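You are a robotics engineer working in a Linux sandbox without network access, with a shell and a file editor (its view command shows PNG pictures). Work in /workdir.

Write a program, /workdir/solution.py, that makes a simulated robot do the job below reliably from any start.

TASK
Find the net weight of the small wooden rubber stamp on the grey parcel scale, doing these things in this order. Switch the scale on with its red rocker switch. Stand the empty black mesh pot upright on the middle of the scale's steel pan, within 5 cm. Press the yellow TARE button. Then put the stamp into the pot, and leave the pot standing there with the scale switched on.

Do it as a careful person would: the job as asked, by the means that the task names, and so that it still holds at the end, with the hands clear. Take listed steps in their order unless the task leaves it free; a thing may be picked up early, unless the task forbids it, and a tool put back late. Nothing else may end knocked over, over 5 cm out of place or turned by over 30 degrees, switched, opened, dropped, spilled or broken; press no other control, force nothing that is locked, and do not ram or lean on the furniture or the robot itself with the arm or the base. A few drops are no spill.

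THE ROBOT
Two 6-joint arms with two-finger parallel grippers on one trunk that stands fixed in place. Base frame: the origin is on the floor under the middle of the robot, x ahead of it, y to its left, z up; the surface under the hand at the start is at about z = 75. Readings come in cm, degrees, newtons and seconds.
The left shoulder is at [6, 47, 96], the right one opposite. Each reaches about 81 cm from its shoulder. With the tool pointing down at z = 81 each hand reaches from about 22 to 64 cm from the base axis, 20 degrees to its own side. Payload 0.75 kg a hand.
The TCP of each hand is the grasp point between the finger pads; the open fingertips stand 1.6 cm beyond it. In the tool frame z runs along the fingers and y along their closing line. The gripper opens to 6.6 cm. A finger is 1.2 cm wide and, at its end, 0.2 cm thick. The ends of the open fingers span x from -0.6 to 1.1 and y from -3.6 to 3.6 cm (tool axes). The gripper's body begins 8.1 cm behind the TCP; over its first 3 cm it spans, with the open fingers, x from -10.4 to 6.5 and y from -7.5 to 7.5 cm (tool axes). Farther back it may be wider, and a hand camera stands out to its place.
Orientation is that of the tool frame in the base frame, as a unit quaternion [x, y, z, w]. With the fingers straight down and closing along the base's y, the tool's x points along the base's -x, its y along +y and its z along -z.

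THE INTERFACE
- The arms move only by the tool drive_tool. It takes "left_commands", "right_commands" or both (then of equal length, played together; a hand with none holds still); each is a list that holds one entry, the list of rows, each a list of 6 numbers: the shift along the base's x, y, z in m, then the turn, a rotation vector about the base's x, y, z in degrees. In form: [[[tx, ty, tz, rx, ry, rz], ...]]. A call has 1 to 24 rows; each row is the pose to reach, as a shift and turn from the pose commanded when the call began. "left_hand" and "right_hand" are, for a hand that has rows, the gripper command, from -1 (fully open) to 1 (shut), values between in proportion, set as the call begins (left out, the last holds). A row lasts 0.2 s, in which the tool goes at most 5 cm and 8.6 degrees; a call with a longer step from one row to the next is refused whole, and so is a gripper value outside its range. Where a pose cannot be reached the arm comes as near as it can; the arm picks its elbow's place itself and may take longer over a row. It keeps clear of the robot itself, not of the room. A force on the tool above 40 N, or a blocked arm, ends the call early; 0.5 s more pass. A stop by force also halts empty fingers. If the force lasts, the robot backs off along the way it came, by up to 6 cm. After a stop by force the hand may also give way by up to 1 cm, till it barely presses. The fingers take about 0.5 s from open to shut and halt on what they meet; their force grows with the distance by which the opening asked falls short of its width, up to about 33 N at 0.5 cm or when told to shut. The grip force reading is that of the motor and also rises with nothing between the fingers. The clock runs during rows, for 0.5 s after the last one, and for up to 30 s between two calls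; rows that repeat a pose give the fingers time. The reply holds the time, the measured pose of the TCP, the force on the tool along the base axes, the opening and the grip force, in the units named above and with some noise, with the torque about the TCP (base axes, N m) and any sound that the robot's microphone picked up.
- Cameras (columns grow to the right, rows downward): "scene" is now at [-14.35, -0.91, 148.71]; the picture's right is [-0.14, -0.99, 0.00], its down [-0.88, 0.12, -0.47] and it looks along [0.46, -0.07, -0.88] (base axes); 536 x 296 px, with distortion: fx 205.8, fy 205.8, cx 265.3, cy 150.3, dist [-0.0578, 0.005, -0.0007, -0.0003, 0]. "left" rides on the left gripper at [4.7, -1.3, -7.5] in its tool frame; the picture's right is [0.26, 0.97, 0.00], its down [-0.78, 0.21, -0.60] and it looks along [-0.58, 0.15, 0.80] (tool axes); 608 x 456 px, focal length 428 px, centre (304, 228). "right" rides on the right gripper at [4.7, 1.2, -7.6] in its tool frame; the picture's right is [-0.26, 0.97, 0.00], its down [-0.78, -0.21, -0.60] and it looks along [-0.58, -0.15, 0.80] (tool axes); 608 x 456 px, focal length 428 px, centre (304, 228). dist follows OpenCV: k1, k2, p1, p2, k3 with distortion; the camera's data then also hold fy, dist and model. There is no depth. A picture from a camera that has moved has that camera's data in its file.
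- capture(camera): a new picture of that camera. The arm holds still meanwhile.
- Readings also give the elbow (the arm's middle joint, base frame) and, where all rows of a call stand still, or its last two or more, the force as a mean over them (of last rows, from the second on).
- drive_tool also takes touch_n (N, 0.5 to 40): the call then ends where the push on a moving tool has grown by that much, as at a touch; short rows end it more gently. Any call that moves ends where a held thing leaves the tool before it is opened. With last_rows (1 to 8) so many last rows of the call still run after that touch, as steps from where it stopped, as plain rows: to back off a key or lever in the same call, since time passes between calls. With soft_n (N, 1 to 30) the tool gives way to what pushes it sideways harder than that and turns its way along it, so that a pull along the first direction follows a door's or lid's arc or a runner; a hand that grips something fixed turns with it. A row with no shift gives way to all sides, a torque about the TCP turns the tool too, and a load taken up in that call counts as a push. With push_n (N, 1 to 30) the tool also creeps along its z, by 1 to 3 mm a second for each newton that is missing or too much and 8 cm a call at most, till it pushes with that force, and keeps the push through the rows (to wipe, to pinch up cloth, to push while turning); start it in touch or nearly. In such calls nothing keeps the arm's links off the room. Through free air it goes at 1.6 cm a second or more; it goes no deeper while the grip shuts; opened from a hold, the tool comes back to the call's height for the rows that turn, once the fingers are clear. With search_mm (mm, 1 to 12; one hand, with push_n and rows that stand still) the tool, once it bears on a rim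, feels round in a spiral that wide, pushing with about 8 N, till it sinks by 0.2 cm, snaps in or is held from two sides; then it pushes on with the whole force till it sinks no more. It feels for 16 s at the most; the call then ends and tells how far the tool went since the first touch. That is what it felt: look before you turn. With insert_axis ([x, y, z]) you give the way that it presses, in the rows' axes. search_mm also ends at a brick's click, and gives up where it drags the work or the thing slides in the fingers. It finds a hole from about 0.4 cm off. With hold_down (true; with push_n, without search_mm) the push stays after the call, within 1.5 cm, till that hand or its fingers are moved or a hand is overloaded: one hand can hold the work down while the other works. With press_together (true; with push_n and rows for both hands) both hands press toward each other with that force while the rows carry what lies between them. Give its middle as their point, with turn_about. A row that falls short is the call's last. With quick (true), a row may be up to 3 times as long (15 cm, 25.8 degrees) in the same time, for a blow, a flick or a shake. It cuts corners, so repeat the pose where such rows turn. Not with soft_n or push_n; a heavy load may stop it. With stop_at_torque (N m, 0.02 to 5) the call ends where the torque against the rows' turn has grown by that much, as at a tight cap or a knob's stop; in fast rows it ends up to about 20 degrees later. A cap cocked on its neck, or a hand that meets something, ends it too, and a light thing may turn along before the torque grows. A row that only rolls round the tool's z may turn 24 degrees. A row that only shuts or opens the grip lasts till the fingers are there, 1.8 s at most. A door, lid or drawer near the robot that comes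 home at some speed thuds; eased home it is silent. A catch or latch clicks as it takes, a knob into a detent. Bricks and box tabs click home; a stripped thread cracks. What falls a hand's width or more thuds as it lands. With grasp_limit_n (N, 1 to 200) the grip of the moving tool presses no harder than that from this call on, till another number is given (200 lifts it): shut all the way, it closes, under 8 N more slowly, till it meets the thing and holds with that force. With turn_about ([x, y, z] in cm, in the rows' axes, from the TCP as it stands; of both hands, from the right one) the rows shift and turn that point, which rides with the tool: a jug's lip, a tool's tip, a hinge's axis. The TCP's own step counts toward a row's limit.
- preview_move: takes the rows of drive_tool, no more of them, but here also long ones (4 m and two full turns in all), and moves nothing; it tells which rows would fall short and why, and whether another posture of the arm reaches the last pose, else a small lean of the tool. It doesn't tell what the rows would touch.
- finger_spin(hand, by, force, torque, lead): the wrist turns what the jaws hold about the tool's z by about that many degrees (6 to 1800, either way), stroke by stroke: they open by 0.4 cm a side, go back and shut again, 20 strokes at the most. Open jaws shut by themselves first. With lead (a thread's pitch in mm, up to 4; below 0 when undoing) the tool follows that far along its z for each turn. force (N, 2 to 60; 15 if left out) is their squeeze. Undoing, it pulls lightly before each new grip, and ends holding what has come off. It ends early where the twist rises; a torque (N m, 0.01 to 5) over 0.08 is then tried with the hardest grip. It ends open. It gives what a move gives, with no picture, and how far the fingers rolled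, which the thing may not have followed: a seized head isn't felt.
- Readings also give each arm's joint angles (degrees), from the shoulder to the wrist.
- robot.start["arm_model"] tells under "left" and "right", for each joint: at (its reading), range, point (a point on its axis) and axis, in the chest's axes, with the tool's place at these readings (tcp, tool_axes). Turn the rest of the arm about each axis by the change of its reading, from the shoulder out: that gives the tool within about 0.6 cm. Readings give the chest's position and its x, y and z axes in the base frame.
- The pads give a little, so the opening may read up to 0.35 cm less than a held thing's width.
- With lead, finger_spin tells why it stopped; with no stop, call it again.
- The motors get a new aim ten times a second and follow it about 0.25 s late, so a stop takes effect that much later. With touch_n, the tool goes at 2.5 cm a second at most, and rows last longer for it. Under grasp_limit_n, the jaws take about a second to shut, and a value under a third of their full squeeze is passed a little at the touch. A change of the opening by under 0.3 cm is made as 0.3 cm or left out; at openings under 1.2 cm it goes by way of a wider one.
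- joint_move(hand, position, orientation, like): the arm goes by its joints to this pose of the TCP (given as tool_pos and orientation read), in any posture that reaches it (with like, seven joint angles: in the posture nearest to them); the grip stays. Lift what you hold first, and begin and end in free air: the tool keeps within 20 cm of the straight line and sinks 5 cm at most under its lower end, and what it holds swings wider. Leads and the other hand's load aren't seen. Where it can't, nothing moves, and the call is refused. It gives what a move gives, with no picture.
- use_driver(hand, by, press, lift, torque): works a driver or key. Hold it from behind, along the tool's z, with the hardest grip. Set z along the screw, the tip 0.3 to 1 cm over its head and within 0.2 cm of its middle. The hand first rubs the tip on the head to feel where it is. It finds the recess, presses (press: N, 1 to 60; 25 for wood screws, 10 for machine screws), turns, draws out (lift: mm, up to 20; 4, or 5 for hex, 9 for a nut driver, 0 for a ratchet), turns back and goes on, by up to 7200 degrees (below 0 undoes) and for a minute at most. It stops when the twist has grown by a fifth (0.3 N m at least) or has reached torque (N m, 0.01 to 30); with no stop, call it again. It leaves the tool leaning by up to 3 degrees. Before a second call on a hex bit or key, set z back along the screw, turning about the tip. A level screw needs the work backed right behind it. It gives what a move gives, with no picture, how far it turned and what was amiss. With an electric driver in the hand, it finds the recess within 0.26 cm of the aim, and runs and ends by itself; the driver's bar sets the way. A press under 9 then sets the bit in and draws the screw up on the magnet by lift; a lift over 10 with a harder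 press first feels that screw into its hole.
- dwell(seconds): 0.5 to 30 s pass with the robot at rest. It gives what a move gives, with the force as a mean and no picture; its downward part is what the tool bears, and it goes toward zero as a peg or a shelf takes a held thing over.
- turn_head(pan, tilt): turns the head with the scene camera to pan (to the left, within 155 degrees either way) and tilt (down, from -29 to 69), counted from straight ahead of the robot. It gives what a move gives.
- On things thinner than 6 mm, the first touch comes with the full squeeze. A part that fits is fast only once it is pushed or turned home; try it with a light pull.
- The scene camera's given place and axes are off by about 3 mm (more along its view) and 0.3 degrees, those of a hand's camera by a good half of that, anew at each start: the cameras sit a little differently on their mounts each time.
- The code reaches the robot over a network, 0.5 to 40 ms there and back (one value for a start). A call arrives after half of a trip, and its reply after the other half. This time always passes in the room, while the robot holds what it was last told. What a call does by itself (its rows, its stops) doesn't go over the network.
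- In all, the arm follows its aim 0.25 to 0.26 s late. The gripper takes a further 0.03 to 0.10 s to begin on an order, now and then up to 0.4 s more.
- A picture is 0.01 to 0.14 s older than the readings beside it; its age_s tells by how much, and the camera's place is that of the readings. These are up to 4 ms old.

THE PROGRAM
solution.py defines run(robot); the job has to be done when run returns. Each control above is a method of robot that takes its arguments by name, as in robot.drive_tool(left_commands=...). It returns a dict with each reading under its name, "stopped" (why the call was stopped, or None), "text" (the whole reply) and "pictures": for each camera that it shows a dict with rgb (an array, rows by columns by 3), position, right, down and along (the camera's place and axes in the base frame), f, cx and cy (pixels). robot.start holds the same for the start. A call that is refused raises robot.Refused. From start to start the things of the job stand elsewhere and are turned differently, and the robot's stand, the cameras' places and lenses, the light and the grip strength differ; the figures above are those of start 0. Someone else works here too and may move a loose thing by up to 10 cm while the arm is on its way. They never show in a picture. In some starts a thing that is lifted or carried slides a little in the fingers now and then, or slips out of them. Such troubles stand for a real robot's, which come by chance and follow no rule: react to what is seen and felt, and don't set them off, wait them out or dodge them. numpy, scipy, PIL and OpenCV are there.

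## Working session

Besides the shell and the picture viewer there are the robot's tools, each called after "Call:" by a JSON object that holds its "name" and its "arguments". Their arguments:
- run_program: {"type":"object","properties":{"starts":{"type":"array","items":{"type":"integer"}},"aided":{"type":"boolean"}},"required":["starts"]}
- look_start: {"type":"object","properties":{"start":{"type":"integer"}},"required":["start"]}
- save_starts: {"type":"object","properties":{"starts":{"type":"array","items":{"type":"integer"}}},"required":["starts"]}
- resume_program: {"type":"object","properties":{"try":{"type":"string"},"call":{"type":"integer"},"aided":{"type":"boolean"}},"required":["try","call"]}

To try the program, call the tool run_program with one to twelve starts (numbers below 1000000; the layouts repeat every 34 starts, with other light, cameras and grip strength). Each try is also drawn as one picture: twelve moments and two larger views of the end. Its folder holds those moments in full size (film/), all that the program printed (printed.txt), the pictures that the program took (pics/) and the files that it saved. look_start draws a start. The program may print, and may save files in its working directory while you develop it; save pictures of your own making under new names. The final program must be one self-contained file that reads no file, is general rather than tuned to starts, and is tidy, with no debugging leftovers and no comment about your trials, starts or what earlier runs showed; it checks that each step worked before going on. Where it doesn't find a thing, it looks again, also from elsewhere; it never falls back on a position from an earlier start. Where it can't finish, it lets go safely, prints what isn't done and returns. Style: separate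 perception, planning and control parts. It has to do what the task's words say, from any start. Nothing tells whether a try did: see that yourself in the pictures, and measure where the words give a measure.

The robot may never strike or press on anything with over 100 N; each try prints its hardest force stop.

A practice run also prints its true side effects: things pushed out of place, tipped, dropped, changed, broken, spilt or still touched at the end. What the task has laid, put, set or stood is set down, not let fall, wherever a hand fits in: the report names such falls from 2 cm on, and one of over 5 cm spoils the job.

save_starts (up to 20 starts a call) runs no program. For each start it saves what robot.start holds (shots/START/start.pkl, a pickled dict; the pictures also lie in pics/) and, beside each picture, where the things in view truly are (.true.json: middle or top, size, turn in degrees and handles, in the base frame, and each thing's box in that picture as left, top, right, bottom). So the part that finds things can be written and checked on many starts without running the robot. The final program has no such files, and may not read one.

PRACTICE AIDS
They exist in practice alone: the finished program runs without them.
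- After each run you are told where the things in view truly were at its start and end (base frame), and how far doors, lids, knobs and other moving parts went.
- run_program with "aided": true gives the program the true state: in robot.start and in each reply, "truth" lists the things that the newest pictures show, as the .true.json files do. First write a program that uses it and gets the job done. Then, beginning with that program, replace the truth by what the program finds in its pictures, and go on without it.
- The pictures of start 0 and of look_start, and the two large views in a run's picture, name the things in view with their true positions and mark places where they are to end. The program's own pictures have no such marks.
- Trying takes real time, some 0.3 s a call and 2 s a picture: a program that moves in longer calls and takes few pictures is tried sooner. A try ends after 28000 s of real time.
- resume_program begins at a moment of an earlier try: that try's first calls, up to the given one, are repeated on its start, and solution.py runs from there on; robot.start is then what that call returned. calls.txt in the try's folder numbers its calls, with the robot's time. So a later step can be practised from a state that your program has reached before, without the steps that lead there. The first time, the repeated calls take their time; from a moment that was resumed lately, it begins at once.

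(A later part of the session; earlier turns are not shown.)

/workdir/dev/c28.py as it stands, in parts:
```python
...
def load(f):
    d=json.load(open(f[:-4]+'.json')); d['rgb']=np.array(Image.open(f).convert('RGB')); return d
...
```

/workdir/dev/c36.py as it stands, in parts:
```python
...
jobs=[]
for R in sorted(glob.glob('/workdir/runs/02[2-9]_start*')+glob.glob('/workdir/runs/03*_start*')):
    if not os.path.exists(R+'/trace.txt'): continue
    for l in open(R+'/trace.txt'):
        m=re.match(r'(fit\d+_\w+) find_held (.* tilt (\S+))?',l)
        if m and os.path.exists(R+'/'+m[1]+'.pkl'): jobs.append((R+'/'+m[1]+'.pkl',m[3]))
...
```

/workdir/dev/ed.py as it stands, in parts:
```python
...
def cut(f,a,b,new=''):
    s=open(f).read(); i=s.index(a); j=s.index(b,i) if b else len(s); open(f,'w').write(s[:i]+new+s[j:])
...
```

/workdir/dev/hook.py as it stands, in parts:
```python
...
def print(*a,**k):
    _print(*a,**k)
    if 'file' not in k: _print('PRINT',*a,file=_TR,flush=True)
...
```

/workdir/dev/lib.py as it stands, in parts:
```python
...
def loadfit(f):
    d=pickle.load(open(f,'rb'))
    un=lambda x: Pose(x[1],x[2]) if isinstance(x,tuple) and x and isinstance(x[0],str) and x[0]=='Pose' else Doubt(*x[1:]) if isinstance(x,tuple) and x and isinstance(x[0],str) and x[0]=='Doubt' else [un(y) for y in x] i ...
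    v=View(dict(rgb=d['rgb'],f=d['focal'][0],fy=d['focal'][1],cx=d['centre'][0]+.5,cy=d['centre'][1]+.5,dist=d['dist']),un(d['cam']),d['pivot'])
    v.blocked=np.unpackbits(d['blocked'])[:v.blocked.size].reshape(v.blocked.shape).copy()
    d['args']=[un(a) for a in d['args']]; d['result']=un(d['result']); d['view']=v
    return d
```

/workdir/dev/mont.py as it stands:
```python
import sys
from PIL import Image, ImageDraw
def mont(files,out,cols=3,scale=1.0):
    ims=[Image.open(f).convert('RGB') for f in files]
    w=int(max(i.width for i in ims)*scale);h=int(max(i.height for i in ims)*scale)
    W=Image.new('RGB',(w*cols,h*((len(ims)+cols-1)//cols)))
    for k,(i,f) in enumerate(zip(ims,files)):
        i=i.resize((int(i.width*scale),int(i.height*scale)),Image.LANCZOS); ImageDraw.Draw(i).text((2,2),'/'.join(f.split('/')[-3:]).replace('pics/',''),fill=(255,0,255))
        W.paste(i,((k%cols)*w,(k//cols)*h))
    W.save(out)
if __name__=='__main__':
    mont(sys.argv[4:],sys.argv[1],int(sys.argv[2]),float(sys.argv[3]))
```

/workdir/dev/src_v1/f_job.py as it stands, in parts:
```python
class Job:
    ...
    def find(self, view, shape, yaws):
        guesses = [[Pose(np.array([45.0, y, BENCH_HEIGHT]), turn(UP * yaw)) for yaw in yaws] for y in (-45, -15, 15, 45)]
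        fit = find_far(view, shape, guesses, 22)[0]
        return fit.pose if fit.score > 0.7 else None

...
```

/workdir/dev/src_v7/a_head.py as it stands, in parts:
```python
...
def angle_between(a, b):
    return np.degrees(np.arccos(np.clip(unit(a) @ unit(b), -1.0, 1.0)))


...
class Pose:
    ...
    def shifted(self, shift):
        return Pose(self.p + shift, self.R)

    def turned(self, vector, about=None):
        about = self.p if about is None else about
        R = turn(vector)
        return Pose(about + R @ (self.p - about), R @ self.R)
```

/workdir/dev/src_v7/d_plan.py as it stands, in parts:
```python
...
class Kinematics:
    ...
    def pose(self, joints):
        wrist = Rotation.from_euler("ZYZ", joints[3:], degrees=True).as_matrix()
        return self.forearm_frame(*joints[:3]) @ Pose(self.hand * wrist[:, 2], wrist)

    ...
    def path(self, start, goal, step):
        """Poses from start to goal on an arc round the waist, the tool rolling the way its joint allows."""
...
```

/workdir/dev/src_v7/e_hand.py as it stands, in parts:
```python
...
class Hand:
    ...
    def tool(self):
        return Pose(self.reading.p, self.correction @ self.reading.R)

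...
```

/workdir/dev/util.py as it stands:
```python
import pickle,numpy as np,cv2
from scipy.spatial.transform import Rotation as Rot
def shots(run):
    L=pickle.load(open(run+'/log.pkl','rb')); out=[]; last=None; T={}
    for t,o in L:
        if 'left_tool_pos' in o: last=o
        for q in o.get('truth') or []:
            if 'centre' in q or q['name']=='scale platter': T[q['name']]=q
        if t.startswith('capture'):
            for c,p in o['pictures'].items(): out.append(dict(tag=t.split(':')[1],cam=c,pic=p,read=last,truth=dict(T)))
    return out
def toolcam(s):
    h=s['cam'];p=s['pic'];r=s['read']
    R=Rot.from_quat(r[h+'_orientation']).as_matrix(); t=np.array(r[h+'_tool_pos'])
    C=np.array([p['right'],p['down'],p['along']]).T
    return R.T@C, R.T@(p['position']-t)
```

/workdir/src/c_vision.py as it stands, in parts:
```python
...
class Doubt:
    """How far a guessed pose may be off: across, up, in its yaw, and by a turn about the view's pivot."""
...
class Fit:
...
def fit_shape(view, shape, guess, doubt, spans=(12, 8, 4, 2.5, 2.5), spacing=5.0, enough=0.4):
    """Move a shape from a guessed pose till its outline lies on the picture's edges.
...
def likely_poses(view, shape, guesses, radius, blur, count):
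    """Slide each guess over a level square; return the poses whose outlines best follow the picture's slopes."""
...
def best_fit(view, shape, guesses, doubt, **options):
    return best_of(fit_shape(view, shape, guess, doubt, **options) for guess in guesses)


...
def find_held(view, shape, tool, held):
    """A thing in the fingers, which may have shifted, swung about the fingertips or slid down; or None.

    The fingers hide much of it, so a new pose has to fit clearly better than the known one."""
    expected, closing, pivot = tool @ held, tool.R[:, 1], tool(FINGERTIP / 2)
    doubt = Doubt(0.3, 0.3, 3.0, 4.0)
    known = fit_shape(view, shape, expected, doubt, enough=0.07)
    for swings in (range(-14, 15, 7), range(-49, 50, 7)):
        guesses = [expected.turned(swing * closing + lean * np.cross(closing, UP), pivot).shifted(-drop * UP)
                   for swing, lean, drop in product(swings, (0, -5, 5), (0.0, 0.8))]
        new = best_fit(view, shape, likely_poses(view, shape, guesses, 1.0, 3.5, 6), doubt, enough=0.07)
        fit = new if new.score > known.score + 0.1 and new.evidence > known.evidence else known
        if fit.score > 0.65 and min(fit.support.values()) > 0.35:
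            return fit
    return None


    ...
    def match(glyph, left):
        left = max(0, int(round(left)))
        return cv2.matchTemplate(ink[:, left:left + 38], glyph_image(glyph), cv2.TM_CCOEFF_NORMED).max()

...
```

```bash
cd /workdir/dev && cat > c41.py <<'EOF'
from c40 import *
def one(a):
    f,tt=a
    d=loadfit(f); view=d['view']; tool,held=d['args']; shape=STAMP.shape if d['shape']=='knob' else POT.shape
    expected, closing, pivot = tool @ held, tool.R[:, 1], tool(FINGERTIP / 2)
    doubt = Doubt(0.3, 0.3, 3.0, 4.0)
    known = fit_shape(view, shape, expected, doubt, enough=0.07)
    out=[]
    for drops in((0,.8),(0,.8,1.6)):
        guesses = [expected.turned(swing * closing + lean * np.cross(closing, UP), pivot).shifted(-drop * UP)
                   for swing, lean, drop in product(range(-14, 15, 7), (0, -5, 5), drops)]
        out.append(best_fit(view, shape, likely_poses(view, shape, guesses, 1.0, 3.5, 6), doubt, enough=0.07))
    return f,tt,[(g.score,g.evidence,g.pose.p,g.pose.R) for g in [known]+out],tool.p
jobs=[]
for R in sorted(glob.glob('/workdir/runs/02[2-9]_start*')+glob.glob('/workdir/runs/03*_start*')+glob.glob('/workdir/runs/041_start*')):
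    if not os.path.exists(R+'/trace.txt'): continue
    for l in open(R+'/trace.txt'):
        m=re.match(r'(fit\d+_\w+) find_held .*? (true .*)?$',l.rstrip('\n'))
        m=re.match(r'(fit\d+_\w+) find_held',l)
        if m and os.path.exists(R+'/'+m[1]+'.pkl'): jobs.append((R+'/'+m[1]+'.pkl',l[l.find('true'):].strip() if 'true' in l else ''))
with Pool(2) as p: res=p.map(one,jobs)
pickle.dump(res,open('/tmp/c41.pkl','wb'))
print(len(res))
EOF
time python3 c41.py; cat > c42.py <<'EOF'
from lib import *
res=pickle.load(open('/tmp/c41.pkl','rb'))
for margin in (0.1,0.06):
  print('margin',margin)
  for f,tt,(k,a,b),tp in res:
    pick=lambda n,m: n if n[0]>k[0]+m and n[1]>k[1] else k
    A,B=pick(a,.1),pick(b,margin)
    d=np.linalg.norm(A[2]-B[2]); an=angle_between(A[3][:,2],B[3][:,2])
    if d>.35 or an>2.5: print(f[14:-4],'known %.2f/%.2f old %.2f/%.2f new %.2f/%.2f'%(k[0],k[1],A[0],A[1],B[0],B[1]),'z %.1f>%.1f'%(A[2][2],B[2][2]),'lean %.1f>%.1f'%(angle_between(A[3][:,2],UP),angle_between(B[3][:,2],UP)),'d %.2f'%d,tt)
EOF
python3 c42.py
```

```text
457
margin 0.1
022_start41/fit012_foot known 0.64/0.27 old 0.94/0.41 new 0.80/0.43 z 82.5>81.7 lean 2.9>16.3 d 3.36 true [42.1, -1.8, 86.4] tilt 4
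025_start114/fit007_foot known 0.44/0.10 old 0.86/0.44 new 0.71/0.50 z 82.6>82.5 lean 8.1>12.4 d 0.10 true [56.8, -27.3, 86.8] tilt 8
025_start125/fit008_foot known 0.64/0.44 old 0.98/0.49 new 0.64/0.44 z 82.8>83.3 lean 3.1>3.0 d 0.55 true [41.8, -31.6, 88.1] tilt 2
029_start41/fit006_foot known 0.61/0.35 old 0.82/0.43 new 0.73/0.37 z 86.6>86.4 lean 89.0>89.2 d 0.88 true [48.2, -28.8, 86.9] tilt 90
margin 0.06
022_start41/fit012_foot known 0.64/0.27 old 0.94/0.41 new 0.80/0.43 z 82.5>81.7 lean 2.9>16.3 d 3.36 true [42.1, -1.8, 86.4] tilt 4
025_start114/fit007_foot known 0.44/0.10 old 0.86/0.44 new 0.71/0.50 z 82.6>82.5 lean 8.1>12.4 d 0.10 true [56.8, -27.3, 86.8] tilt 8
025_start125/fit008_foot known 0.64/0.44 old 0.98/0.49 new 0.64/0.44 z 82.8>83.3 lean 3.1>3.0 d 0.55 true [41.8, -31.6, 88.1] tilt 2
026_start108/fit008_foot known 0.88/0.47 old 0.88/0.47 new 0.97/0.48 z 83.2>82.7 lean 0.5>1.1 d 0.53 true [46.4, -29.8, 87.8] tilt 1
029_start41/fit006_foot known 0.61/0.35 old 0.82/0.43 new 0.73/0.37 z 86.6>86.4 lean 89.0>89.2 d 0.88 true [48.2, -28.8, 86.9] tilt 90
039_start61/fit008_foot known 0.83/0.29 old 0.83/0.29 new 0.92/0.39 z 82.8>83.0 lean 0.1>1.9 d 0.35 
real	1m44.601s
user	3m21.949s
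sys	0m3.752s
```

```bash
cd /workdir/dev && sed -i 's/for drops in((0,.8),(0,.8,1.6)):/for drops in((0,.8),(1.6,2.4)):/' c41.py && python3 c41.py && cat > c42.py <<'EOF'
from lib import *
res=pickle.load(open('/tmp/c41.pkl','rb'))
for margin in (0.1,0.06):
  print('margin',margin)
  for f,tt,(k,a,b),tp in res:
    pick=lambda n,m: n if n[0]>k[0]+m and n[1]>k[1] else k
    A,B=pick(a,.1),pick(b if b[0]>a[0] else a,margin)
    d=np.linalg.norm(A[2]-B[2]); an=angle_between(A[3][:,2],B[3][:,2])
    if d>.35 or an>2.5: print(f[14:-4],'known %.2f/%.2f old %.2f/%.2f new %.2f/%.2f'%(k[0],k[1],A[0],A[1],B[0],B[1]),'z %.1f>%.1f'%(A[2][2],B[2][2]),'lean %.1f>%.1f'%(angle_between(A[3][:,2],UP),angle_between(B[3][:,2],UP)),'d %.2f'%d,tt)
print('far beats near:')
for f,tt,(k,a,b),tp in res:
    if b[0]>a[0] and b[0]>k[0]+.03 and np.linalg.norm(a[2]-b[2])>.35: print(f[14:-4],'known %.2f/%.2f near %.2f/%.2f far %.2f/%.2f'%(k[0],k[1],a[0],a[1],b[0],b[1]),'z %.1f %.1f %.1f'%(k[2][2],a[2][2],b[2][2]),tt)
EOF
python3 c42.py
```

```text
457
margin 0.1
margin 0.06
026_start108/fit008_foot known 0.88/0.47 old 0.88/0.47 new 0.97/0.48 z 83.2>82.7 lean 0.5>1.1 d 0.53 true [46.4, -29.8, 87.8] tilt 1
039_start61/fit008_foot known 0.83/0.29 old 0.83/0.29 new 0.92/0.39 z 82.8>83.0 lean 0.1>1.9 d 0.35 
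far beats near:
```

```bash
cd /workdir && python3 - <<'EOF'
import sys; sys.path.insert(0,'/workdir/dev')
from ed import *
cut(V,"    for swings in (range(-14, 15, 7), range(-49, 50, 7)):","        if fit.score > 0.65 and min",'''
    def starts(swings, drops):
        guesses = [expected.turned(swing * closing + lean * np.cross(closing, UP), pivot).shifted(-drop * UP)
                   for swing, lean, drop in product(swings, (0, -5, 5), drops)]
        return likely_poses(view, shape, guesses, 1.0, 3.5, 6)

    for swings in (range(-14, 15, 7), range(-49, 50, 7)):
        new = best_fit(view, shape, starts(swings, (0.0, 0.8)) + starts(swings, (1.6, 2.4)), doubt, enough=0.07)
        fit = new if new.score > known.score + 0.08 and new.evidence > known.evidence else known
''')
EOF
grep -n "def find_held" -A22 src/c_vision.py; awk 'length>120' src/*.py; cd dev; python3 c39.py | grep -- '->'; cd ..; ./mk.sh final && cp solution.py dev/final_v3.py
```

```text
265:def find_held(view, shape, tool, held):
266-    """A thing in the fingers, which may have shifted, swung about the fingertips or slid down; or None.
267-
268-    The fingers hide much of it, so a new pose has to fit clearly better than the known one."""
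269-    expected, closing, pivot = tool @ held, tool.R[:, 1], tool(FINGERTIP / 2)
270-    doubt = Doubt(0.3, 0.3, 3.0, 4.0)
271-    known = fit_shape(view, shape, expected, doubt, enough=0.07)
272-
273-    def starts(swings, drops):
274-        guesses = [expected.turned(swing * closing + lean * np.cross(closing, UP), pivot).shifted(-drop * UP)
275-                   for swing, lean, drop in product(swings, (0, -5, 5), drops)]
276-        return likely_poses(view, shape, guesses, 1.0, 3.5, 6)
277-
278-    for swings in (range(-14, 15, 7), range(-49, 50, 7)):
279-        new = best_fit(view, shape, starts(swings, (0.0, 0.8)) + starts(swings, (1.6, 2.4)), doubt, enough=0.07)
280-        fit = new if new.score > known.score + 0.08 and new.evidence > known.evidence else known
281-        if fit.score > 0.65 and min(fit.support.values()) > 0.35:
282-            return fit
283-    return None
284-
285-
286-def is_wrong_way_round(view, pot):
287-    """Whether a lying pot's pose has the mouth at the darker end, where the foot is."""
     -> [-1.9   3.75 10.26] True
     -> [-1.91  3.73 10.28] True
     -> [-1.51  3.68 10.38] True
     -> [-0.89  4.53  8.38] True
     -> [-0.72  4.35  8.01] True
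     -> [-0.72  4.34  7.98] True
```

Call:
{"name": "run_program", "arguments": {"starts": [257,259,260,262,264,265,267,268,269,270,271,279]}}

```text
start 257: the program ran to its end; ended at 240 s after 150 calls; force stops 0; side effects: none; picture: runs/049_start257/film.png
truly, at the start (base frame, cm): scale switch middle [54.8, 10.3, 79.5], turned to -8.0 degrees (shut -8.0, open 8.0); pen pot middle [49.9, -33.6, 79.9], turned 99.0 degrees; scale platter top [38.8, -2.9, 80.8], turned 92.0 degrees; tare button middle [55.0, 3.8, 79.5], slid to -0.0 (shut 0.0, open 0.3); rubber stamp middle [36.7, 33.3, 78.7], turned -113.0 degrees; pen pot top [49.9, -33.6, 75.4], turned 99.0 degrees; parcel scale middle [41.8, -2.8, 77.9], turned 92.0 degrees; sleeve snippet middle [60.8, 28.6, 75.1], turned -90.0 degrees
truly, at the end (base frame, cm): scale switch middle [54.8, 10.3, 79.5], turned to 8.0 degrees (shut -8.0, open 8.0); pen pot middle [38.1, -1.6, 85.7], turned 148.0 degrees; scale platter top [38.8, -2.9, 80.8], turned 92.0 degrees; tare button middle [55.0, 3.8, 79.5], slid to -0.0 (shut 0.0, open 0.3); rubber stamp middle [37.8, -1.7, 84.9], turned -106.0 degrees; pen pot top [38.1, -1.6, 81.2], turned 148.0 degrees; marker pen middle [45.0, 50.0, 75.9], turned -90.0 degrees
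truly, parts that move: scale switch turns from -8 (shut) to 8 (open) degrees: -8 at the start, -8 to 8 on the way, 8 at the end; tare button slides from 0 (shut) to 3 (open) mm: -0 at the start, -0 to 2.3 on the way, -0 at the end; pressure roller turns from 0 (shut) to 360 (open) degrees: 0 at the start, 0 to 0 on the way, 0 at the end; tape hub turns from 0 (shut) to 360 (open) degrees: 0 at the start, 0 to 0 on the way, 0 at the end; tape brake turns from 0 (shut) to 7 (open) degrees: -0 at the start, -0 to -0 on the way, -0 at the end
The stamp's net weight is 35 g.

start 259: the program ran to its end; ended at 243 s after 164 calls; force stops 0; side effects: none; picture: runs/049_start259/film.png
truly, at the start (base frame, cm): scale switch middle [61.4, -12.5, 79.9], turned to -8.0 degrees (shut -8.0, open 8.0); pen pot middle [34.6, -36.8, 79.9], turned -119.0 degrees; scale platter top [43.6, -1.9, 80.9], turned 21.0 degrees; tare button middle [55.3, -14.9, 79.8], slid to -0.0 (shut 0.0, open 0.3); rubber stamp middle [46.2, 27.2, 78.7], turned -24.0 degrees; pen pot top [34.6, -36.8, 75.4], turned -119.0 degrees; parcel scale middle [44.7, -4.7, 78.1], turned 21.0 degrees; sleeve snippet middle [50.8, 18.6, 75.1], turned -90.0 degrees
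truly, at the end (base frame, cm): pen pot middle [42.2, -0.2, 85.8], turned -71.0 degrees; scale platter top [43.6, -1.9, 80.9], turned 21.0 degrees; tare button middle [55.3, -14.9, 79.9], slid to -0.0 (shut 0.0, open 0.3); rubber stamp middle [42.2, -0.2, 85.1], turned -30.0 degrees; pen pot top [42.2, -0.2, 81.3], turned -71.0 degrees; marker pen middle [35.0, 40.0, 75.9], turned -90.0 degrees; sleeve offcut middle [58.5, -45.9, 74.7], turned -90.0 degrees; crumpled tape scrap middle [59.7, 41.8, 75.8], turned -112.0 degrees; daylight lamp box middle [45.3, 81.0, 86.3], turned -87.0 degrees; sleeve offcut middle [60.4, 37.7, 75.6], turned -90.0 degrees; sleeve offcut middle [53.2, -64.8, 75.0], turned -89.0 degrees
truly, parts that move: scale switch turns from -8 (shut) to 8 (open) degrees: -8 at the start, -8 to 8 on the way, 8 at the end; tare button slides from 0 (shut) to 3 (open) mm: -0 at the start, -0 to 3 on the way, -0 at the end; short carton flap turns from 0 (shut) to 120 (open) degrees: 120 at the start, 120 to 120 on the way, 120 at the end; pressure roller turns from 0 (shut) to 360 (open) degrees: 0 at the start, 0 to 0 on the way, 0 at the end; tape hub turns from 0 (shut) to 360 (open) degrees: 0 at the start, 0 to 0 on the way, 0 at the end; tape brake turns from 0 (shut) to 7 (open) degrees: -0 at the start, -0 to -0 on the way, -0 at the end
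The stamp's net weight is 35 g.

start 260: the program ran to its end; ended at 427 s after 237 calls; force stops 0; side effects: none; picture: runs/049_start260/film.png
truly, at the start (base frame, cm): scale switch middle [35.6, -7.7, 79.5], turned to -8.0 degrees (shut -8.0, open 8.0); pen pot middle [31.8, -20.9, 79.9], turned 39.0 degrees; scale platter top [52.0, 5.0, 80.8], turned -90.0 degrees; tare button middle [35.6, -1.2, 79.5], slid to -0.0 (shut 0.0, open 0.3); rubber stamp middle [40.8, 37.5, 78.7], turned 136.0 degrees; pen pot top [31.8, -20.9, 75.4], turned 39.0 degrees; parcel scale middle [49.0, 5.0, 77.9], turned -90.0 degrees; sleeve snippet middle [60.8, 28.6, 75.1], turned -90.0 degrees
truly, at the end (base frame, cm): scale switch middle [35.6, -7.7, 79.5], turned to 8.0 degrees (shut -8.0, open 8.0); pen pot middle [50.0, 3.7, 85.7], turned 29.0 degrees; scale platter top [52.0, 5.0, 80.8], turned -90.0 degrees; tare button middle [35.6, -1.2, 79.5], slid to -0.0 (shut 0.0, open 0.3); rubber stamp middle [49.9, 3.5, 84.9], turned -7.0 degrees; marker pen middle [49.6, 51.8, 75.9], turned -80.0 degrees
truly, parts that move: scale switch turns from -8 (shut) to 8 (open) degrees: -8 at the start, -8 to 8 on the way, 8 at the end; tare button slides from 0 (shut) to 3 (open) mm: -0 at the start, -0 to 2.6 on the way, -0 at the end; pressure roller turns from 0 (shut) to 360 (open) degrees: 0 at the start, 0 to 0 on the way, 0 at the end; tape hub turns from 0 (shut) to 360 (open) degrees: 0 at the start, 0 to 0 on the way, 0 at the end
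Setback: the stamp has slipped out of the fingers.
Setback: the stamp isn't where it was seen.
The stamp's net weight is 35 g.

start 262: the program ran to its end; ended at 217 s after 148 calls; force stops 0; side effects: none; picture: runs/049_start262/film.png
truly, at the start (base frame, cm): scale switch middle [59.8, -26.2, 79.8], turned to -8.0 degrees (shut -8.0, open 8.0); pen pot middle [49.6, -38.2, 79.9], turned 174.0 degrees; scale platter top [51.3, -7.3, 81.0], turned -14.0 degrees; tare button middle [53.5, -24.7, 79.7], slid to -0.0 (shut 0.0, open 0.3); rubber stamp middle [43.5, 27.8, 78.7], turned -80.0 degrees; pen pot top [49.6, -38.2, 75.4], turned 174.0 degrees; parcel scale middle [50.6, -10.2, 78.1], turned -14.0 degrees; sleeve offcut middle [61.3, -40.6, 74.5], turned -90.0 degrees; sleeve offcut middle [63.5, -40.9, 74.7], turned -90.0 degrees; sleeve offcut middle [58.5, -54.6, 74.7], turned -90.0 degrees; sleeve offcut middle [62.1, -54.4, 74.7], turned -90.0 degrees; sleeve offcut middle [58.2, -59.8, 75.0], turned -89.0 degrees
truly, at the end (base frame, cm): pen pot middle [50.7, -5.1, 85.9], turned -151.0 degrees; scale platter top [51.3, -7.3, 81.0], turned -14.0 degrees; tare button middle [53.5, -24.7, 79.8], slid to -0.0 (shut 0.0, open 0.3); rubber stamp middle [50.8, -5.4, 85.1], turned -81.0 degrees; pen pot top [50.7, -5.1, 81.4], turned -151.0 degrees; marker pen middle [40.0, 45.0, 75.9], turned -90.0 degrees
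truly, parts that move: scale switch turns from -8 (shut) to 8 (open) degrees: -8 at the start, -8 to 8 on the way, 8 at the end; tare button slides from 0 (shut) to 3 (open) mm: -0 at the start, -0 to 3 on the way, -0 at the end; tape hub turns from 0 (shut) to 360 (open) degrees: 0 at the start, 0 to 0 on the way, 0 at the end; pressure roller turns from 0 (shut) to 360 (open) degrees: 0 at the start, 0 to 0 on the way, 0 at the end; tape brake turns from 0 (shut) to 7 (open) degrees: -0 at the start, -0 to -0 on the way, -0 at the end
The stamp's net weight is 35 g.

start 264: the program ran to its end; ended at 305 s after 183 calls; force stops 0; side effects: none; picture: runs/049_start264/film.png
truly, at the start (base frame, cm): scale switch middle [45.6, -12.0, 79.6], turned to -8.0 degrees (shut -8.0, open 8.0); pen pot middle [38.8, -36.2, 79.9], turned -17.0 degrees; scale platter top [60.1, 2.8, 81.0], turned -82.0 degrees; tare button middle [44.7, -5.6, 79.6], slid to -0.0 (shut 0.0, open 0.3); rubber stamp middle [56.5, 29.1, 78.7], turned 173.0 degrees; parcel scale middle [57.2, 2.4, 78.1], turned -82.0 degrees; sleeve snippet middle [60.8, 28.6, 75.1], turned -90.0 degrees
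truly, at the end (base frame, cm): scale switch middle [45.6, -12.0, 79.6], turned to 8.0 degrees (shut -8.0, open 8.0); pen pot middle [56.7, 3.2, 85.9], turned 16.0 degrees; tare button middle [44.7, -5.6, 79.6], slid to -0.0 (shut 0.0, open 0.3); rubber stamp middle [56.9, 3.1, 85.1], turned 172.0 degrees; pen pot top [56.8, 3.2, 81.4], turned 16.0 degrees; marker pen middle [45.0, 50.0, 75.9], turned -90.0 degrees
truly, parts that move: scale switch turns from -8 (shut) to 8 (open) degrees: -8 at the start, -8 to 8 on the way, 8 at the end; tare button slides from 0 (shut) to 3 (open) mm: -0 at the start, -0 to 2.8 on the way, -0 at the end; pressure roller turns from 0 (shut) to 360 (open) degrees: 0 at the start, 0 to 0 on the way, 0 at the end; tape hub turns from 0 (shut) to 360 (open) degrees: 0 at the start, 0 to 0 on the way, 0 at the end; tape brake turns from 0 (shut) to 7 (open) degrees: -0 at the start, -0 to -0 on the way, -0 at the end
Setback: the pot isn't where it was seen.
The stamp's net weight is 35 g.

start 265: the program ran to its end; ended at 290 s after 181 calls; force stops 0; side effects: none; picture: runs/049_start265/film.png
truly, at the start (base frame, cm): scale switch middle [30.3, 15.4, 79.5], turned to -8.0 degrees (shut -8.0, open 8.0); pen pot middle [43.3, -33.0, 79.9], turned -112.0 degrees; scale platter top [40.9, -2.4, 80.8], turned 173.0 degrees; tare button middle [36.8, 14.6, 79.5], slid to -0.0 (shut 0.0, open 0.3); rubber stamp middle [47.0, 35.0, 78.7], turned 132.0 degrees; pen pot top [43.3, -33.0, 75.4], turned -112.0 degrees; parcel scale middle [41.3, 0.6, 77.9], turned 173.0 degrees
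truly, at the end (base frame, cm): scale switch middle [30.3, 15.4, 79.5], turned to 8.0 degrees (shut -8.0, open 8.0); pen pot middle [39.8, -1.0, 85.7], turned -74.0 degrees; tare button middle [36.8, 14.6, 79.5], slid to -0.0 (shut 0.0, open 0.3); rubber stamp middle [39.6, -1.0, 84.9], turned 109.0 degrees; marker pen middle [40.0, 55.0, 75.9], turned -90.0 degrees; sleeve offcut middle [55.5, -56.0, 75.1], turned -90.0 degrees; sleeve offcut middle [58.2, -49.8, 75.0], turned -89.0 degrees
truly, parts that move: scale switch turns from -8 (shut) to 8 (open) degrees: -8 at the start, -8 to 8 on the way, 8 at the end; tare button slides from 0 (shut) to 3 (open) mm: -0 at the start, -0 to 2.7 on the way, -0 at the end; pressure roller turns from 0 (shut) to 360 (open) degrees: 0 at the start, 0 to 0 on the way, 0 at the end; tape hub turns from 0 (shut) to 360 (open) degrees: 0 at the start, 0 to 0 on the way, 0 at the end
Setback: the display doesn't show 0.
Setback: the stamp has slipped out of the fingers.
The stamp's net weight is 35 g.

start 267: the program ran to its end; ended at 255 s after 159 calls; force stops 0; side effects: none; picture: runs/049_start267/film.png
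truly, at the start (base frame, cm): scale switch middle [49.8, 27.0, 79.8], turned to -8.0 degrees (shut -8.0, open 8.0); pen pot middle [31.8, -21.7, 79.9], turned -29.0 degrees; scale platter top [54.4, 6.7, 80.9], turned 155.0 degrees; tare button middle [55.7, 24.2, 79.8], slid to -0.0 (shut 0.0, open 0.3); rubber stamp middle [44.5, 43.6, 78.7], turned -64.0 degrees; pen pot top [31.8, -21.7, 75.4], turned -29.0 degrees; parcel scale middle [55.7, 9.5, 78.1], turned 155.0 degrees; sleeve snippet middle [60.8, 33.6, 75.1], turned -90.0 degrees
truly, at the end (base frame, cm): scale switch middle [49.8, 27.0, 79.8], turned to 8.0 degrees (shut -8.0, open 8.0); pen pot middle [51.0, 6.8, 85.8], turned -1.0 degrees; tare button middle [55.7, 24.2, 79.8], slid to -0.0 (shut 0.0, open 0.3); rubber stamp middle [51.1, 6.4, 85.1], turned -118.0 degrees; marker pen middle [45.0, 55.0, 75.9], turned -90.0 degrees
truly, parts that move: scale switch turns from -8 (shut) to 8 (open) degrees: -8 at the start, -8 to 8 on the way, 8 at the end; tare button slides from 0 (shut) to 3 (open) mm: -0 at the start, -0 to 2.5 on the way, -0 at the end; pressure roller turns from 0 (shut) to 360 (open) degrees: 0 at the start, 0 to 0 on the way, 0 at the end; tape hub turns from 0 (shut) to 360 (open) degrees: 0 at the start, 0 to 0 on the way, 0 at the end; tape brake turns from 0 (shut) to 7 (open) degrees: -0 at the start, -0 to -0 on the way, -0 at the end
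Setback: the pot isn't where it was seen.
The stamp's net weight is 35 g.

start 268: the program ran to its end; ended at 206 s after 141 calls; force stops 0; side effects: none; picture: runs/049_start268/film.png
truly, at the start (base frame, cm): scale switch middle [32.6, 22.3, 79.5], turned to -8.0 degrees (shut -8.0, open 8.0); pen pot middle [52.0, -22.5, 79.9], turned 105.0 degrees; scale platter top [45.4, 6.1, 80.8], turned -179.0 degrees; tare button middle [39.0, 22.4, 79.5], slid to -0.0 (shut 0.0, open 0.3); rubber stamp middle [48.3, 37.5, 78.7], turned 33.0 degrees; parcel scale middle [45.4, 9.1, 77.9], turned -179.0 degrees
truly, at the end (base frame, cm): scale switch middle [32.5, 22.3, 79.5], turned to 8.0 degrees (shut -8.0, open 8.0); pen pot middle [44.1, 6.5, 85.7], turned 143.0 degrees; scale platter top [45.4, 6.1, 80.8], turned -179.0 degrees; tare button middle [39.0, 22.4, 79.5], slid to -0.0 (shut 0.0, open 0.3); rubber stamp middle [44.3, 6.4, 84.9], turned -7.0 degrees; pen pot top [44.1, 6.5, 81.2], turned 143.0 degrees; marker pen middle [45.0, 55.0, 75.9], turned -90.0 degrees
truly, parts that move: scale switch turns from -8 (shut) to 8 (open) degrees: -8 at the start, -8 to 8 on the way, 8 at the end; tare button slides from 0 (shut) to 3 (open) mm: -0 at the start, -0 to 2.3 on the way, -0 at the end; pressure roller turns from 0 (shut) to 360 (open) degrees: 0 at the start, 0 to 0 on the way, 0 at the end; tape hub turns from 0 (shut) to 360 (open) degrees: 0 at the start, 0 to 0 on the way, 0 at the end; tape brake turns from 0 (shut) to 7 (open) degrees: -0 at the start, -0 to -0 on the way, -0 at the end
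The stamp's net weight is 35 g.

start 269: the program ran to its end; ended at 226 s after 151 calls; force stops 0; side effects: none; picture: runs/049_start269/film.png
truly, at the start (base frame, cm): scale switch middle [53.5, -7.3, 79.5], turned to -8.0 degrees (shut -8.0, open 8.0); pen pot middle [30.7, -31.6, 79.9], turned 97.0 degrees; scale platter top [40.4, 8.8, 80.8], turned 1.0 degrees; tare button middle [47.0, -7.5, 79.5], slid to -0.0 (shut 0.0, open 0.3); rubber stamp middle [42.1, 28.3, 78.7], turned 22.0 degrees; pen pot top [30.7, -31.6, 75.4], turned 97.0 degrees; parcel scale middle [40.5, 5.8, 77.9], turned 1.0 degrees
truly, at the end (base frame, cm): scale switch middle [53.5, -7.3, 79.5], turned to 8.0 degrees (shut -8.0, open 8.0); pen pot middle [39.6, 8.9, 85.7], turned 106.0 degrees; tare button middle [47.0, -7.5, 79.5], slid to -0.0 (shut 0.0, open 0.3); rubber stamp middle [39.5, 8.8, 84.9], turned 1.0 degrees; pen pot top [39.6, 8.9, 81.2], turned 106.0 degrees; marker pen middle [40.0, 45.0, 75.9], turned -90.0 degrees; sleeve offcut middle [58.5, -54.6, 74.7], turned -90.0 degrees
truly, parts that move: scale switch turns from -8 (shut) to 8 (open) degrees: -8 at the start, -8 to 8 on the way, 8 at the end; tare button slides from 0 (shut) to 3 (open) mm: -0 at the start, -0 to 3 on the way, -0 at the end; pressure roller turns from 0 (shut) to 360 (open) degrees: 0 at the start, 0 to 0 on the way, 0 at the end; tape hub turns from 0 (shut) to 360 (open) degrees: 0 at the start, 0 to 0 on the way, 0 at the end; tape brake turns from 0 (shut) to 7 (open) degrees: -0 at the start, -0 to -0 on the way, -0 at the end
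The stamp's net weight is 35 g.

start 270: the program ran to its end; ended at 213 s after 146 calls; force stops 0; side effects: none; picture: runs/049_start270/film.png
truly, at the start (base frame, cm): scale switch middle [34.5, 10.5, 79.6], turned to -8.0 degrees (shut -8.0, open 8.0); pen pot middle [40.2, -31.6, 79.9], turned 18.0 degrees; scale platter top [45.4, -7.1, 81.0], turned 174.0 degrees; tare button middle [41.0, 9.9, 79.6], slid to -0.0 (shut 0.0, open 0.3); rubber stamp middle [42.0, 22.1, 78.7], turned 77.0 degrees; pen pot top [40.2, -31.6, 75.4], turned 18.0 degrees; parcel scale middle [45.8, -4.1, 78.1], turned 174.0 degrees; sleeve snippet middle [50.8, 18.6, 75.1], turned -90.0 degrees; marker pen middle [35.0, 40.0, 75.9], turned -90.0 degrees
truly, at the end (base frame, cm): scale switch middle [34.5, 10.5, 79.6], turned to 8.0 degrees (shut -8.0, open 8.0); pen pot middle [43.5, -3.9, 85.8], turned 49.0 degrees; scale platter top [45.4, -7.1, 81.0], turned 174.0 degrees; tare button middle [41.0, 9.9, 79.6], slid to -0.0 (shut 0.0, open 0.3); rubber stamp middle [43.5, -4.1, 85.1], turned 84.0 degrees; pen pot top [43.5, -3.9, 81.3], turned 49.0 degrees; marker pen middle [35.0, 40.0, 75.9], turned -90.0 degrees; sleeve offcut middle [58.5, -45.9, 74.7], turned -90.0 degrees; sleeve offcut middle [53.5, -59.7, 74.7], turned -90.0 degrees; crumpled tape scrap middle [59.7, 41.8, 75.8], turned -112.0 degrees; sleeve offcut middle [60.4, 37.7, 75.6], turned -90.0 degrees
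truly, parts that move: scale switch turns from -8 (shut) to 8 (open) degrees: -8 at the start, -8 to 8 on the way, 8 at the end; tare button slides from 0 (shut) to 3 (open) mm: -0 at the start, -0 to 2.8 on the way, -0 at the end; pressure roller turns from 0 (shut) to 360 (open) degrees: 0 at the start, 0 to 0 on the way, 0 at the end; tape hub turns from 0 (shut) to 360 (open) degrees: 0 at the start, 0 to 0 on the way, 0 at the end; tape brake turns from 0 (shut) to 7 (open) degrees: -0 at the start, -0 to -0 on the way, -0 at the end
The stamp's net weight is 35 g.

start 271: the program ran to its end; ended at 228 s after 151 calls; force stops 0; side effects: none; picture: runs/049_start271/film.png
truly, at the start (base frame, cm): scale switch middle [25.2, 22.7, 79.5], turned to -8.0 degrees (shut -8.0, open 8.0); pen pot middle [32.1, -17.6, 79.9], turned -38.0 degrees; scale platter top [39.6, 7.8, 80.8], turned -174.0 degrees; tare button middle [31.6, 23.4, 79.5], slid to -0.0 (shut 0.0, open 0.3); rubber stamp middle [29.2, 39.2, 78.7], turned 73.0 degrees; pen pot top [32.1, -17.6, 75.4], turned -38.0 degrees; parcel scale middle [39.3, 10.8, 77.9], turned -174.0 degrees; sleeve snippet middle [55.8, 33.6, 75.1], turned -90.0 degrees
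truly, at the end (base frame, cm): scale switch middle [25.2, 22.7, 79.5], turned to 8.0 degrees (shut -8.0, open 8.0); pen pot middle [37.9, 8.0, 85.7], turned -55.0 degrees; scale platter top [39.6, 7.8, 80.8], turned -174.0 degrees; tare button middle [31.6, 23.4, 79.5], slid to -0.0 (shut 0.0, open 0.3); rubber stamp middle [38.1, 7.5, 84.9], turned 23.0 degrees; pen pot top [37.9, 8.0, 81.2], turned -55.0 degrees; marker pen middle [40.0, 55.0, 75.9], turned -90.0 degrees; sleeve offcut middle [55.5, -56.0, 75.1], turned -90.0 degrees; sleeve offcut middle [58.2, -49.8, 75.0], turned -89.0 degrees; parcel scale middle [39.3, 10.8, 77.9], turned -174.0 degrees
truly, parts that move: scale switch turns from -8 (shut) to 8 (open) degrees: -8 at the start, -8 to 8 on the way, 8 at the end; tare button slides from 0 (shut) to 3 (open) mm: -0 at the start, -0 to 3 on the way, -0 at the end; pressure roller turns from 0 (shut) to 360 (open) degrees: 0 at the start, 0 to 0 on the way, 0 at the end
The stamp's net weight is 35 g.

start 279: the program ran to its end; ended at 268 s after 151 calls; force stops 0; side effects: none; picture: runs/049_start279/film.png
truly, at the start (base frame, cm): scale switch middle [29.9, 11.1, 79.5], turned to -8.0 degrees (shut -8.0, open 8.0); pen pot middle [57.2, -31.2, 79.9], turned -174.0 degrees; scale platter top [44.2, -3.9, 80.8], turned -174.0 degrees; tare button middle [36.3, 11.8, 79.5], slid to -0.0 (shut 0.0, open 0.3); rubber stamp middle [53.2, 29.4, 78.7], turned 112.0 degrees; pen pot top [57.2, -31.2, 75.4], turned -174.0 degrees; parcel scale middle [43.9, -0.9, 77.9], turned -174.0 degrees
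truly, at the end (base frame, cm): scale switch middle [29.8, 11.1, 79.5], turned to 8.0 degrees (shut -8.0, open 8.0); pen pot middle [42.0, -2.5, 85.7], turned -128.0 degrees; scale platter top [44.2, -3.9, 80.8], turned -174.0 degrees; tare button middle [36.3, 11.8, 79.5], slid to -0.0 (shut 0.0, open 0.3); rubber stamp middle [41.8, -2.4, 84.9], turned 92.0 degrees; marker pen middle [45.0, 50.0, 75.9], turned -90.0 degrees
truly, parts that move: scale switch turns from -8 (shut) to 8 (open) degrees: -8 at the start, -8 to 8 on the way, 8 at the end; tare button slides from 0 (shut) to 3 (open) mm: -0 at the start, -0 to 2.5 on the way, -0 at the end; tape hub turns from 0 (shut) to 360 (open) degrees: 0 at the start, 0 to 0 on the way, 0 at the end; pressure roller turns from 0 (shut) to 360 (open) degrees: 0 at the start, 0 to 0 on the way, 0 at the end
The stamp's net weight is 35 g.
```

View /workdir/runs/049_start260/film.png

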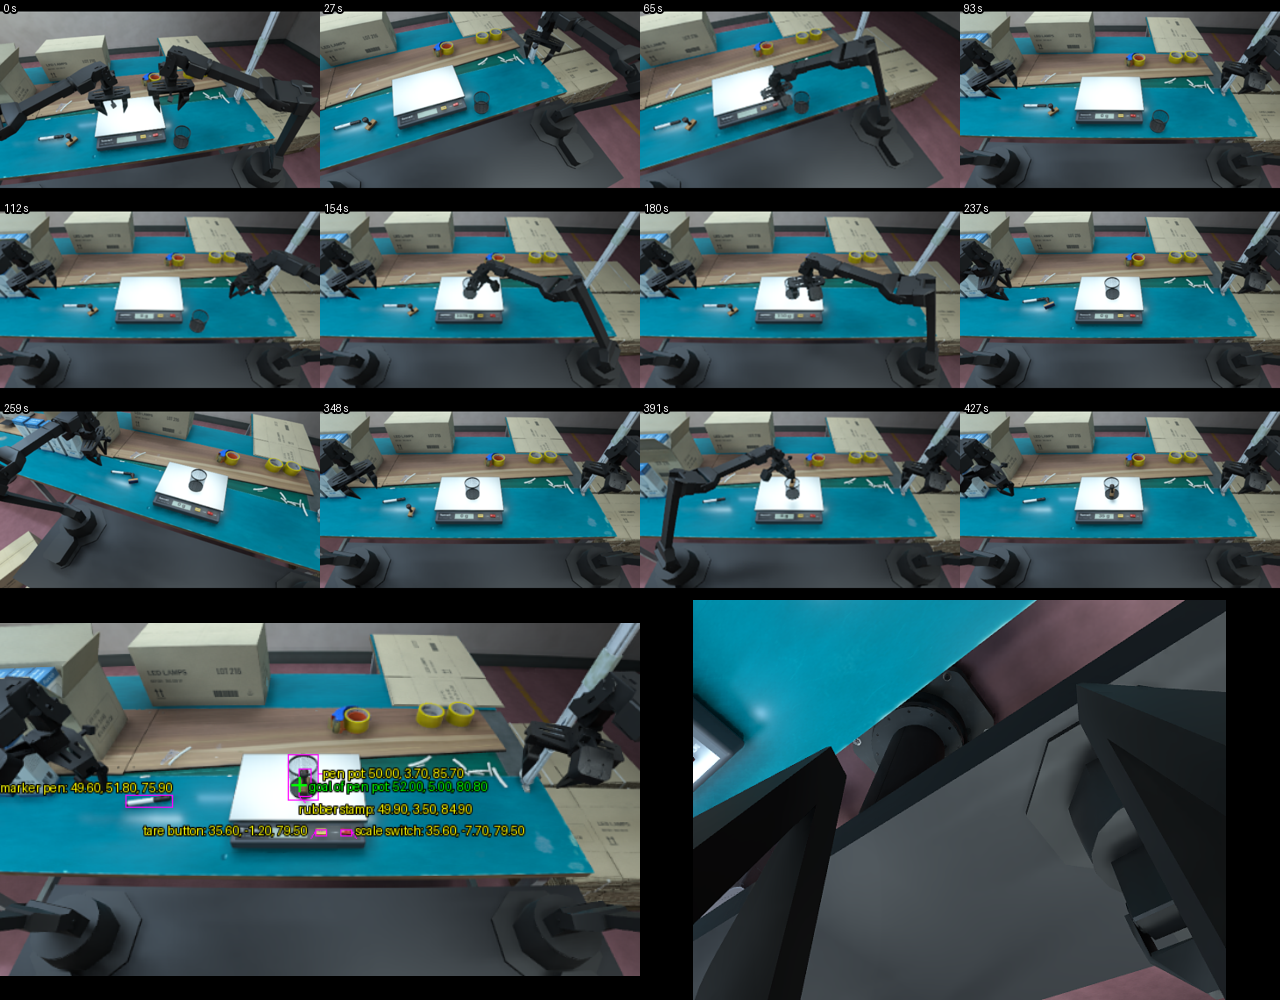

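```bash
cd /workdir && for s in 260 265; do ls runs/049_start$s/pics/*.png | xargs -n1 basename | sed 's/.png//' | tr '\n' ' '; echo; awk '$4!="drive_tool"{printf "%s@%s:%s ", $1, $2, substr($4,1,2)}' runs/049_start$s/calls.txt; echo; done
```

```text
000_left 000_right 000_scene 005_scene 008_scene 011_scene 014_right 018_right 024_right 046_right 052_scene 055_scene 057_scene 063_right 065_right 070_right 075_right 081_right 085_right 106_scene 107_scene 112_right 116_right 132_right 135_scene 136_scene 139_left 143_left 147_left 154_scene 155_scene 158_left 161_scene 162_scene 164_scene 166_scene 169_left 174_left 178_left 184_left 190_left 196_left 199_left 208_scene 209_scene 212_left 214_left 218_left 222_left 227_left 228_left 233_left 234_left 237_left 238_left 243_left 244_left 263_left 266_left 269_scene 
3@7.3:tu 4@7.3:ca 5@16.9:tu 6@16.9:ca 7@27.3:tu 8@27.4:ca 10@40.1:ca 13@53.0:ca 18@59.4:ca 36@86.3:ca 39@93.2:tu 40@93.2:ca 41@102.8:tu 42@102.8:ca 43@104.0:tu 44@104.1:ca 48@117.7:ca 50@119.8:ca 54@125.6:ca 58@131.2:ca 63@139.3:ca 67@144.3:ca 85@167.6:ca 86@168.5:ca 90@181.5:ca 94@186.6:ca 108@206.3:ca 111@211.9:ca 112@212.6:ca 115@217.6:ca 119@223.0:ca 122@226.9:ca 129@237.0:ca 130@237.7:ca 133@243.5:ca 136@247.5:ca 137@248.2:ca 138@259.4:tu 139@259.4:ca 140@270.9:tu 141@270.9:ca 143@285.3:ca 147@300.6:ca 151@306.1:ca 157@314.3:ca 162@320.8:ca 168@333.8:ca 170@335.7:ca 178@348.2:tu 179@348.2:ca 180@348.8:ca 183@353.9:ca 185@356.2:ca 189@361.8:ca 193@367.1:ca 197@374.9:ca 198@375.2:ca 203@382.1:ca 204@382.4:ca 207@385.6:ca 208@385.9:ca 212@391.4:ca 213@391.5:ca 231@416.2:ca 234@420.4:ca 237@427.1:ca 
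000_left 000_right 000_scene 005_scene 009_left 012_left 032_left 036_scene 037_scene 041_right 043_right 051_right 054_right 057_right 060_right 074_scene 075_scene 078_left 081_left 100_left 104_scene 107_left 110_left 127_left 130_scene 131_scene 136_left 138_left 140_left 151_scene 152_scene 156_left 159_left 164_left 167_left 172_left 173_left 176_left 177_left 184_left 185_left 187_left 188_left 205_left 208_left 211_scene 
3@7.1:tu 4@7.2:ca 7@14.0:ca 9@20.4:ca 25@46.3:ca 28@52.6:ca 29@53.1:ca 32@60.6:ca 34@63.4:ca 40@72.3:ca 43@76.4:ca 45@80.9:ca 48@84.4:ca 59@100.6:ca 60@101.5:ca 63@106.5:ca 65@112.3:ca 81@135.3:ca 84@141.5:ca 87@146.4:ca 89@152.1:ca 104@174.0:ca 107@178.7:ca 108@179.2:ca 112@190.4:ca 114@192.8:ca 116@195.1:ca 126@209.8:ca 127@210.2:ca 131@220.8:ca 133@223.3:ca 138@230.2:ca 141@234.2:ca 145@242.4:ca 146@242.8:ca 149@246.7:ca 150@247.1:ca 156@254.9:ca 157@255.3:ca 159@257.8:ca 160@258.1:ca 175@280.5:ca 178@284.8:ca 181@289.6:ca 
```

```bash
cd /workdir && P=runs/049_start260/pics && python3 dev/mont.py m0.png 4 0.55 $P/139_left.png $P/143_left.png $P/147_left.png $P/158_left.png $P/169_left.png $P/174_left.png $P/178_left.png $P/184_left.png $P/190_left.png $P/196_left.png $P/199_left.png $P/212_left.png; P=runs/049_start265/pics && python3 dev/mont.py m1.png 3 0.6 $P/078_left.png $P/081_left.png $P/100_left.png $P/107_left.png $P/110_left.png $P/127_left.png; sed -n 65,81p runs/049_start265/calls.txt | awk '{d=$2-p; p=$2; printf "%s(%.1f) ", $1, d}'; echo;  sed -n 89,104p runs/049_start265/calls.txt | awk '{d=$2-p; p=$2; printf "%s(%.1f) ", $1, d}'
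```

```text
65(112.3) 66(1.7) 67(2.2) 68(1.5) 69(1.6) 70(1.1) 71(1.1) 72(1.2) 73(1.1) 74(1.2) 75(1.9) 76(1.5) 77(1.6) 78(1.8) 79(2.0) 80(1.5) 81(0.0) 
89(152.1) 90(1.7) 91(2.2) 92(1.5) 93(1.6) 94(1.1) 95(1.1) 96(1.2) 97(1.1) 98(2.0) 99(1.5) 100(1.5) 101(1.9) 102(1.9) 103(1.6) 104(0.0) 
```

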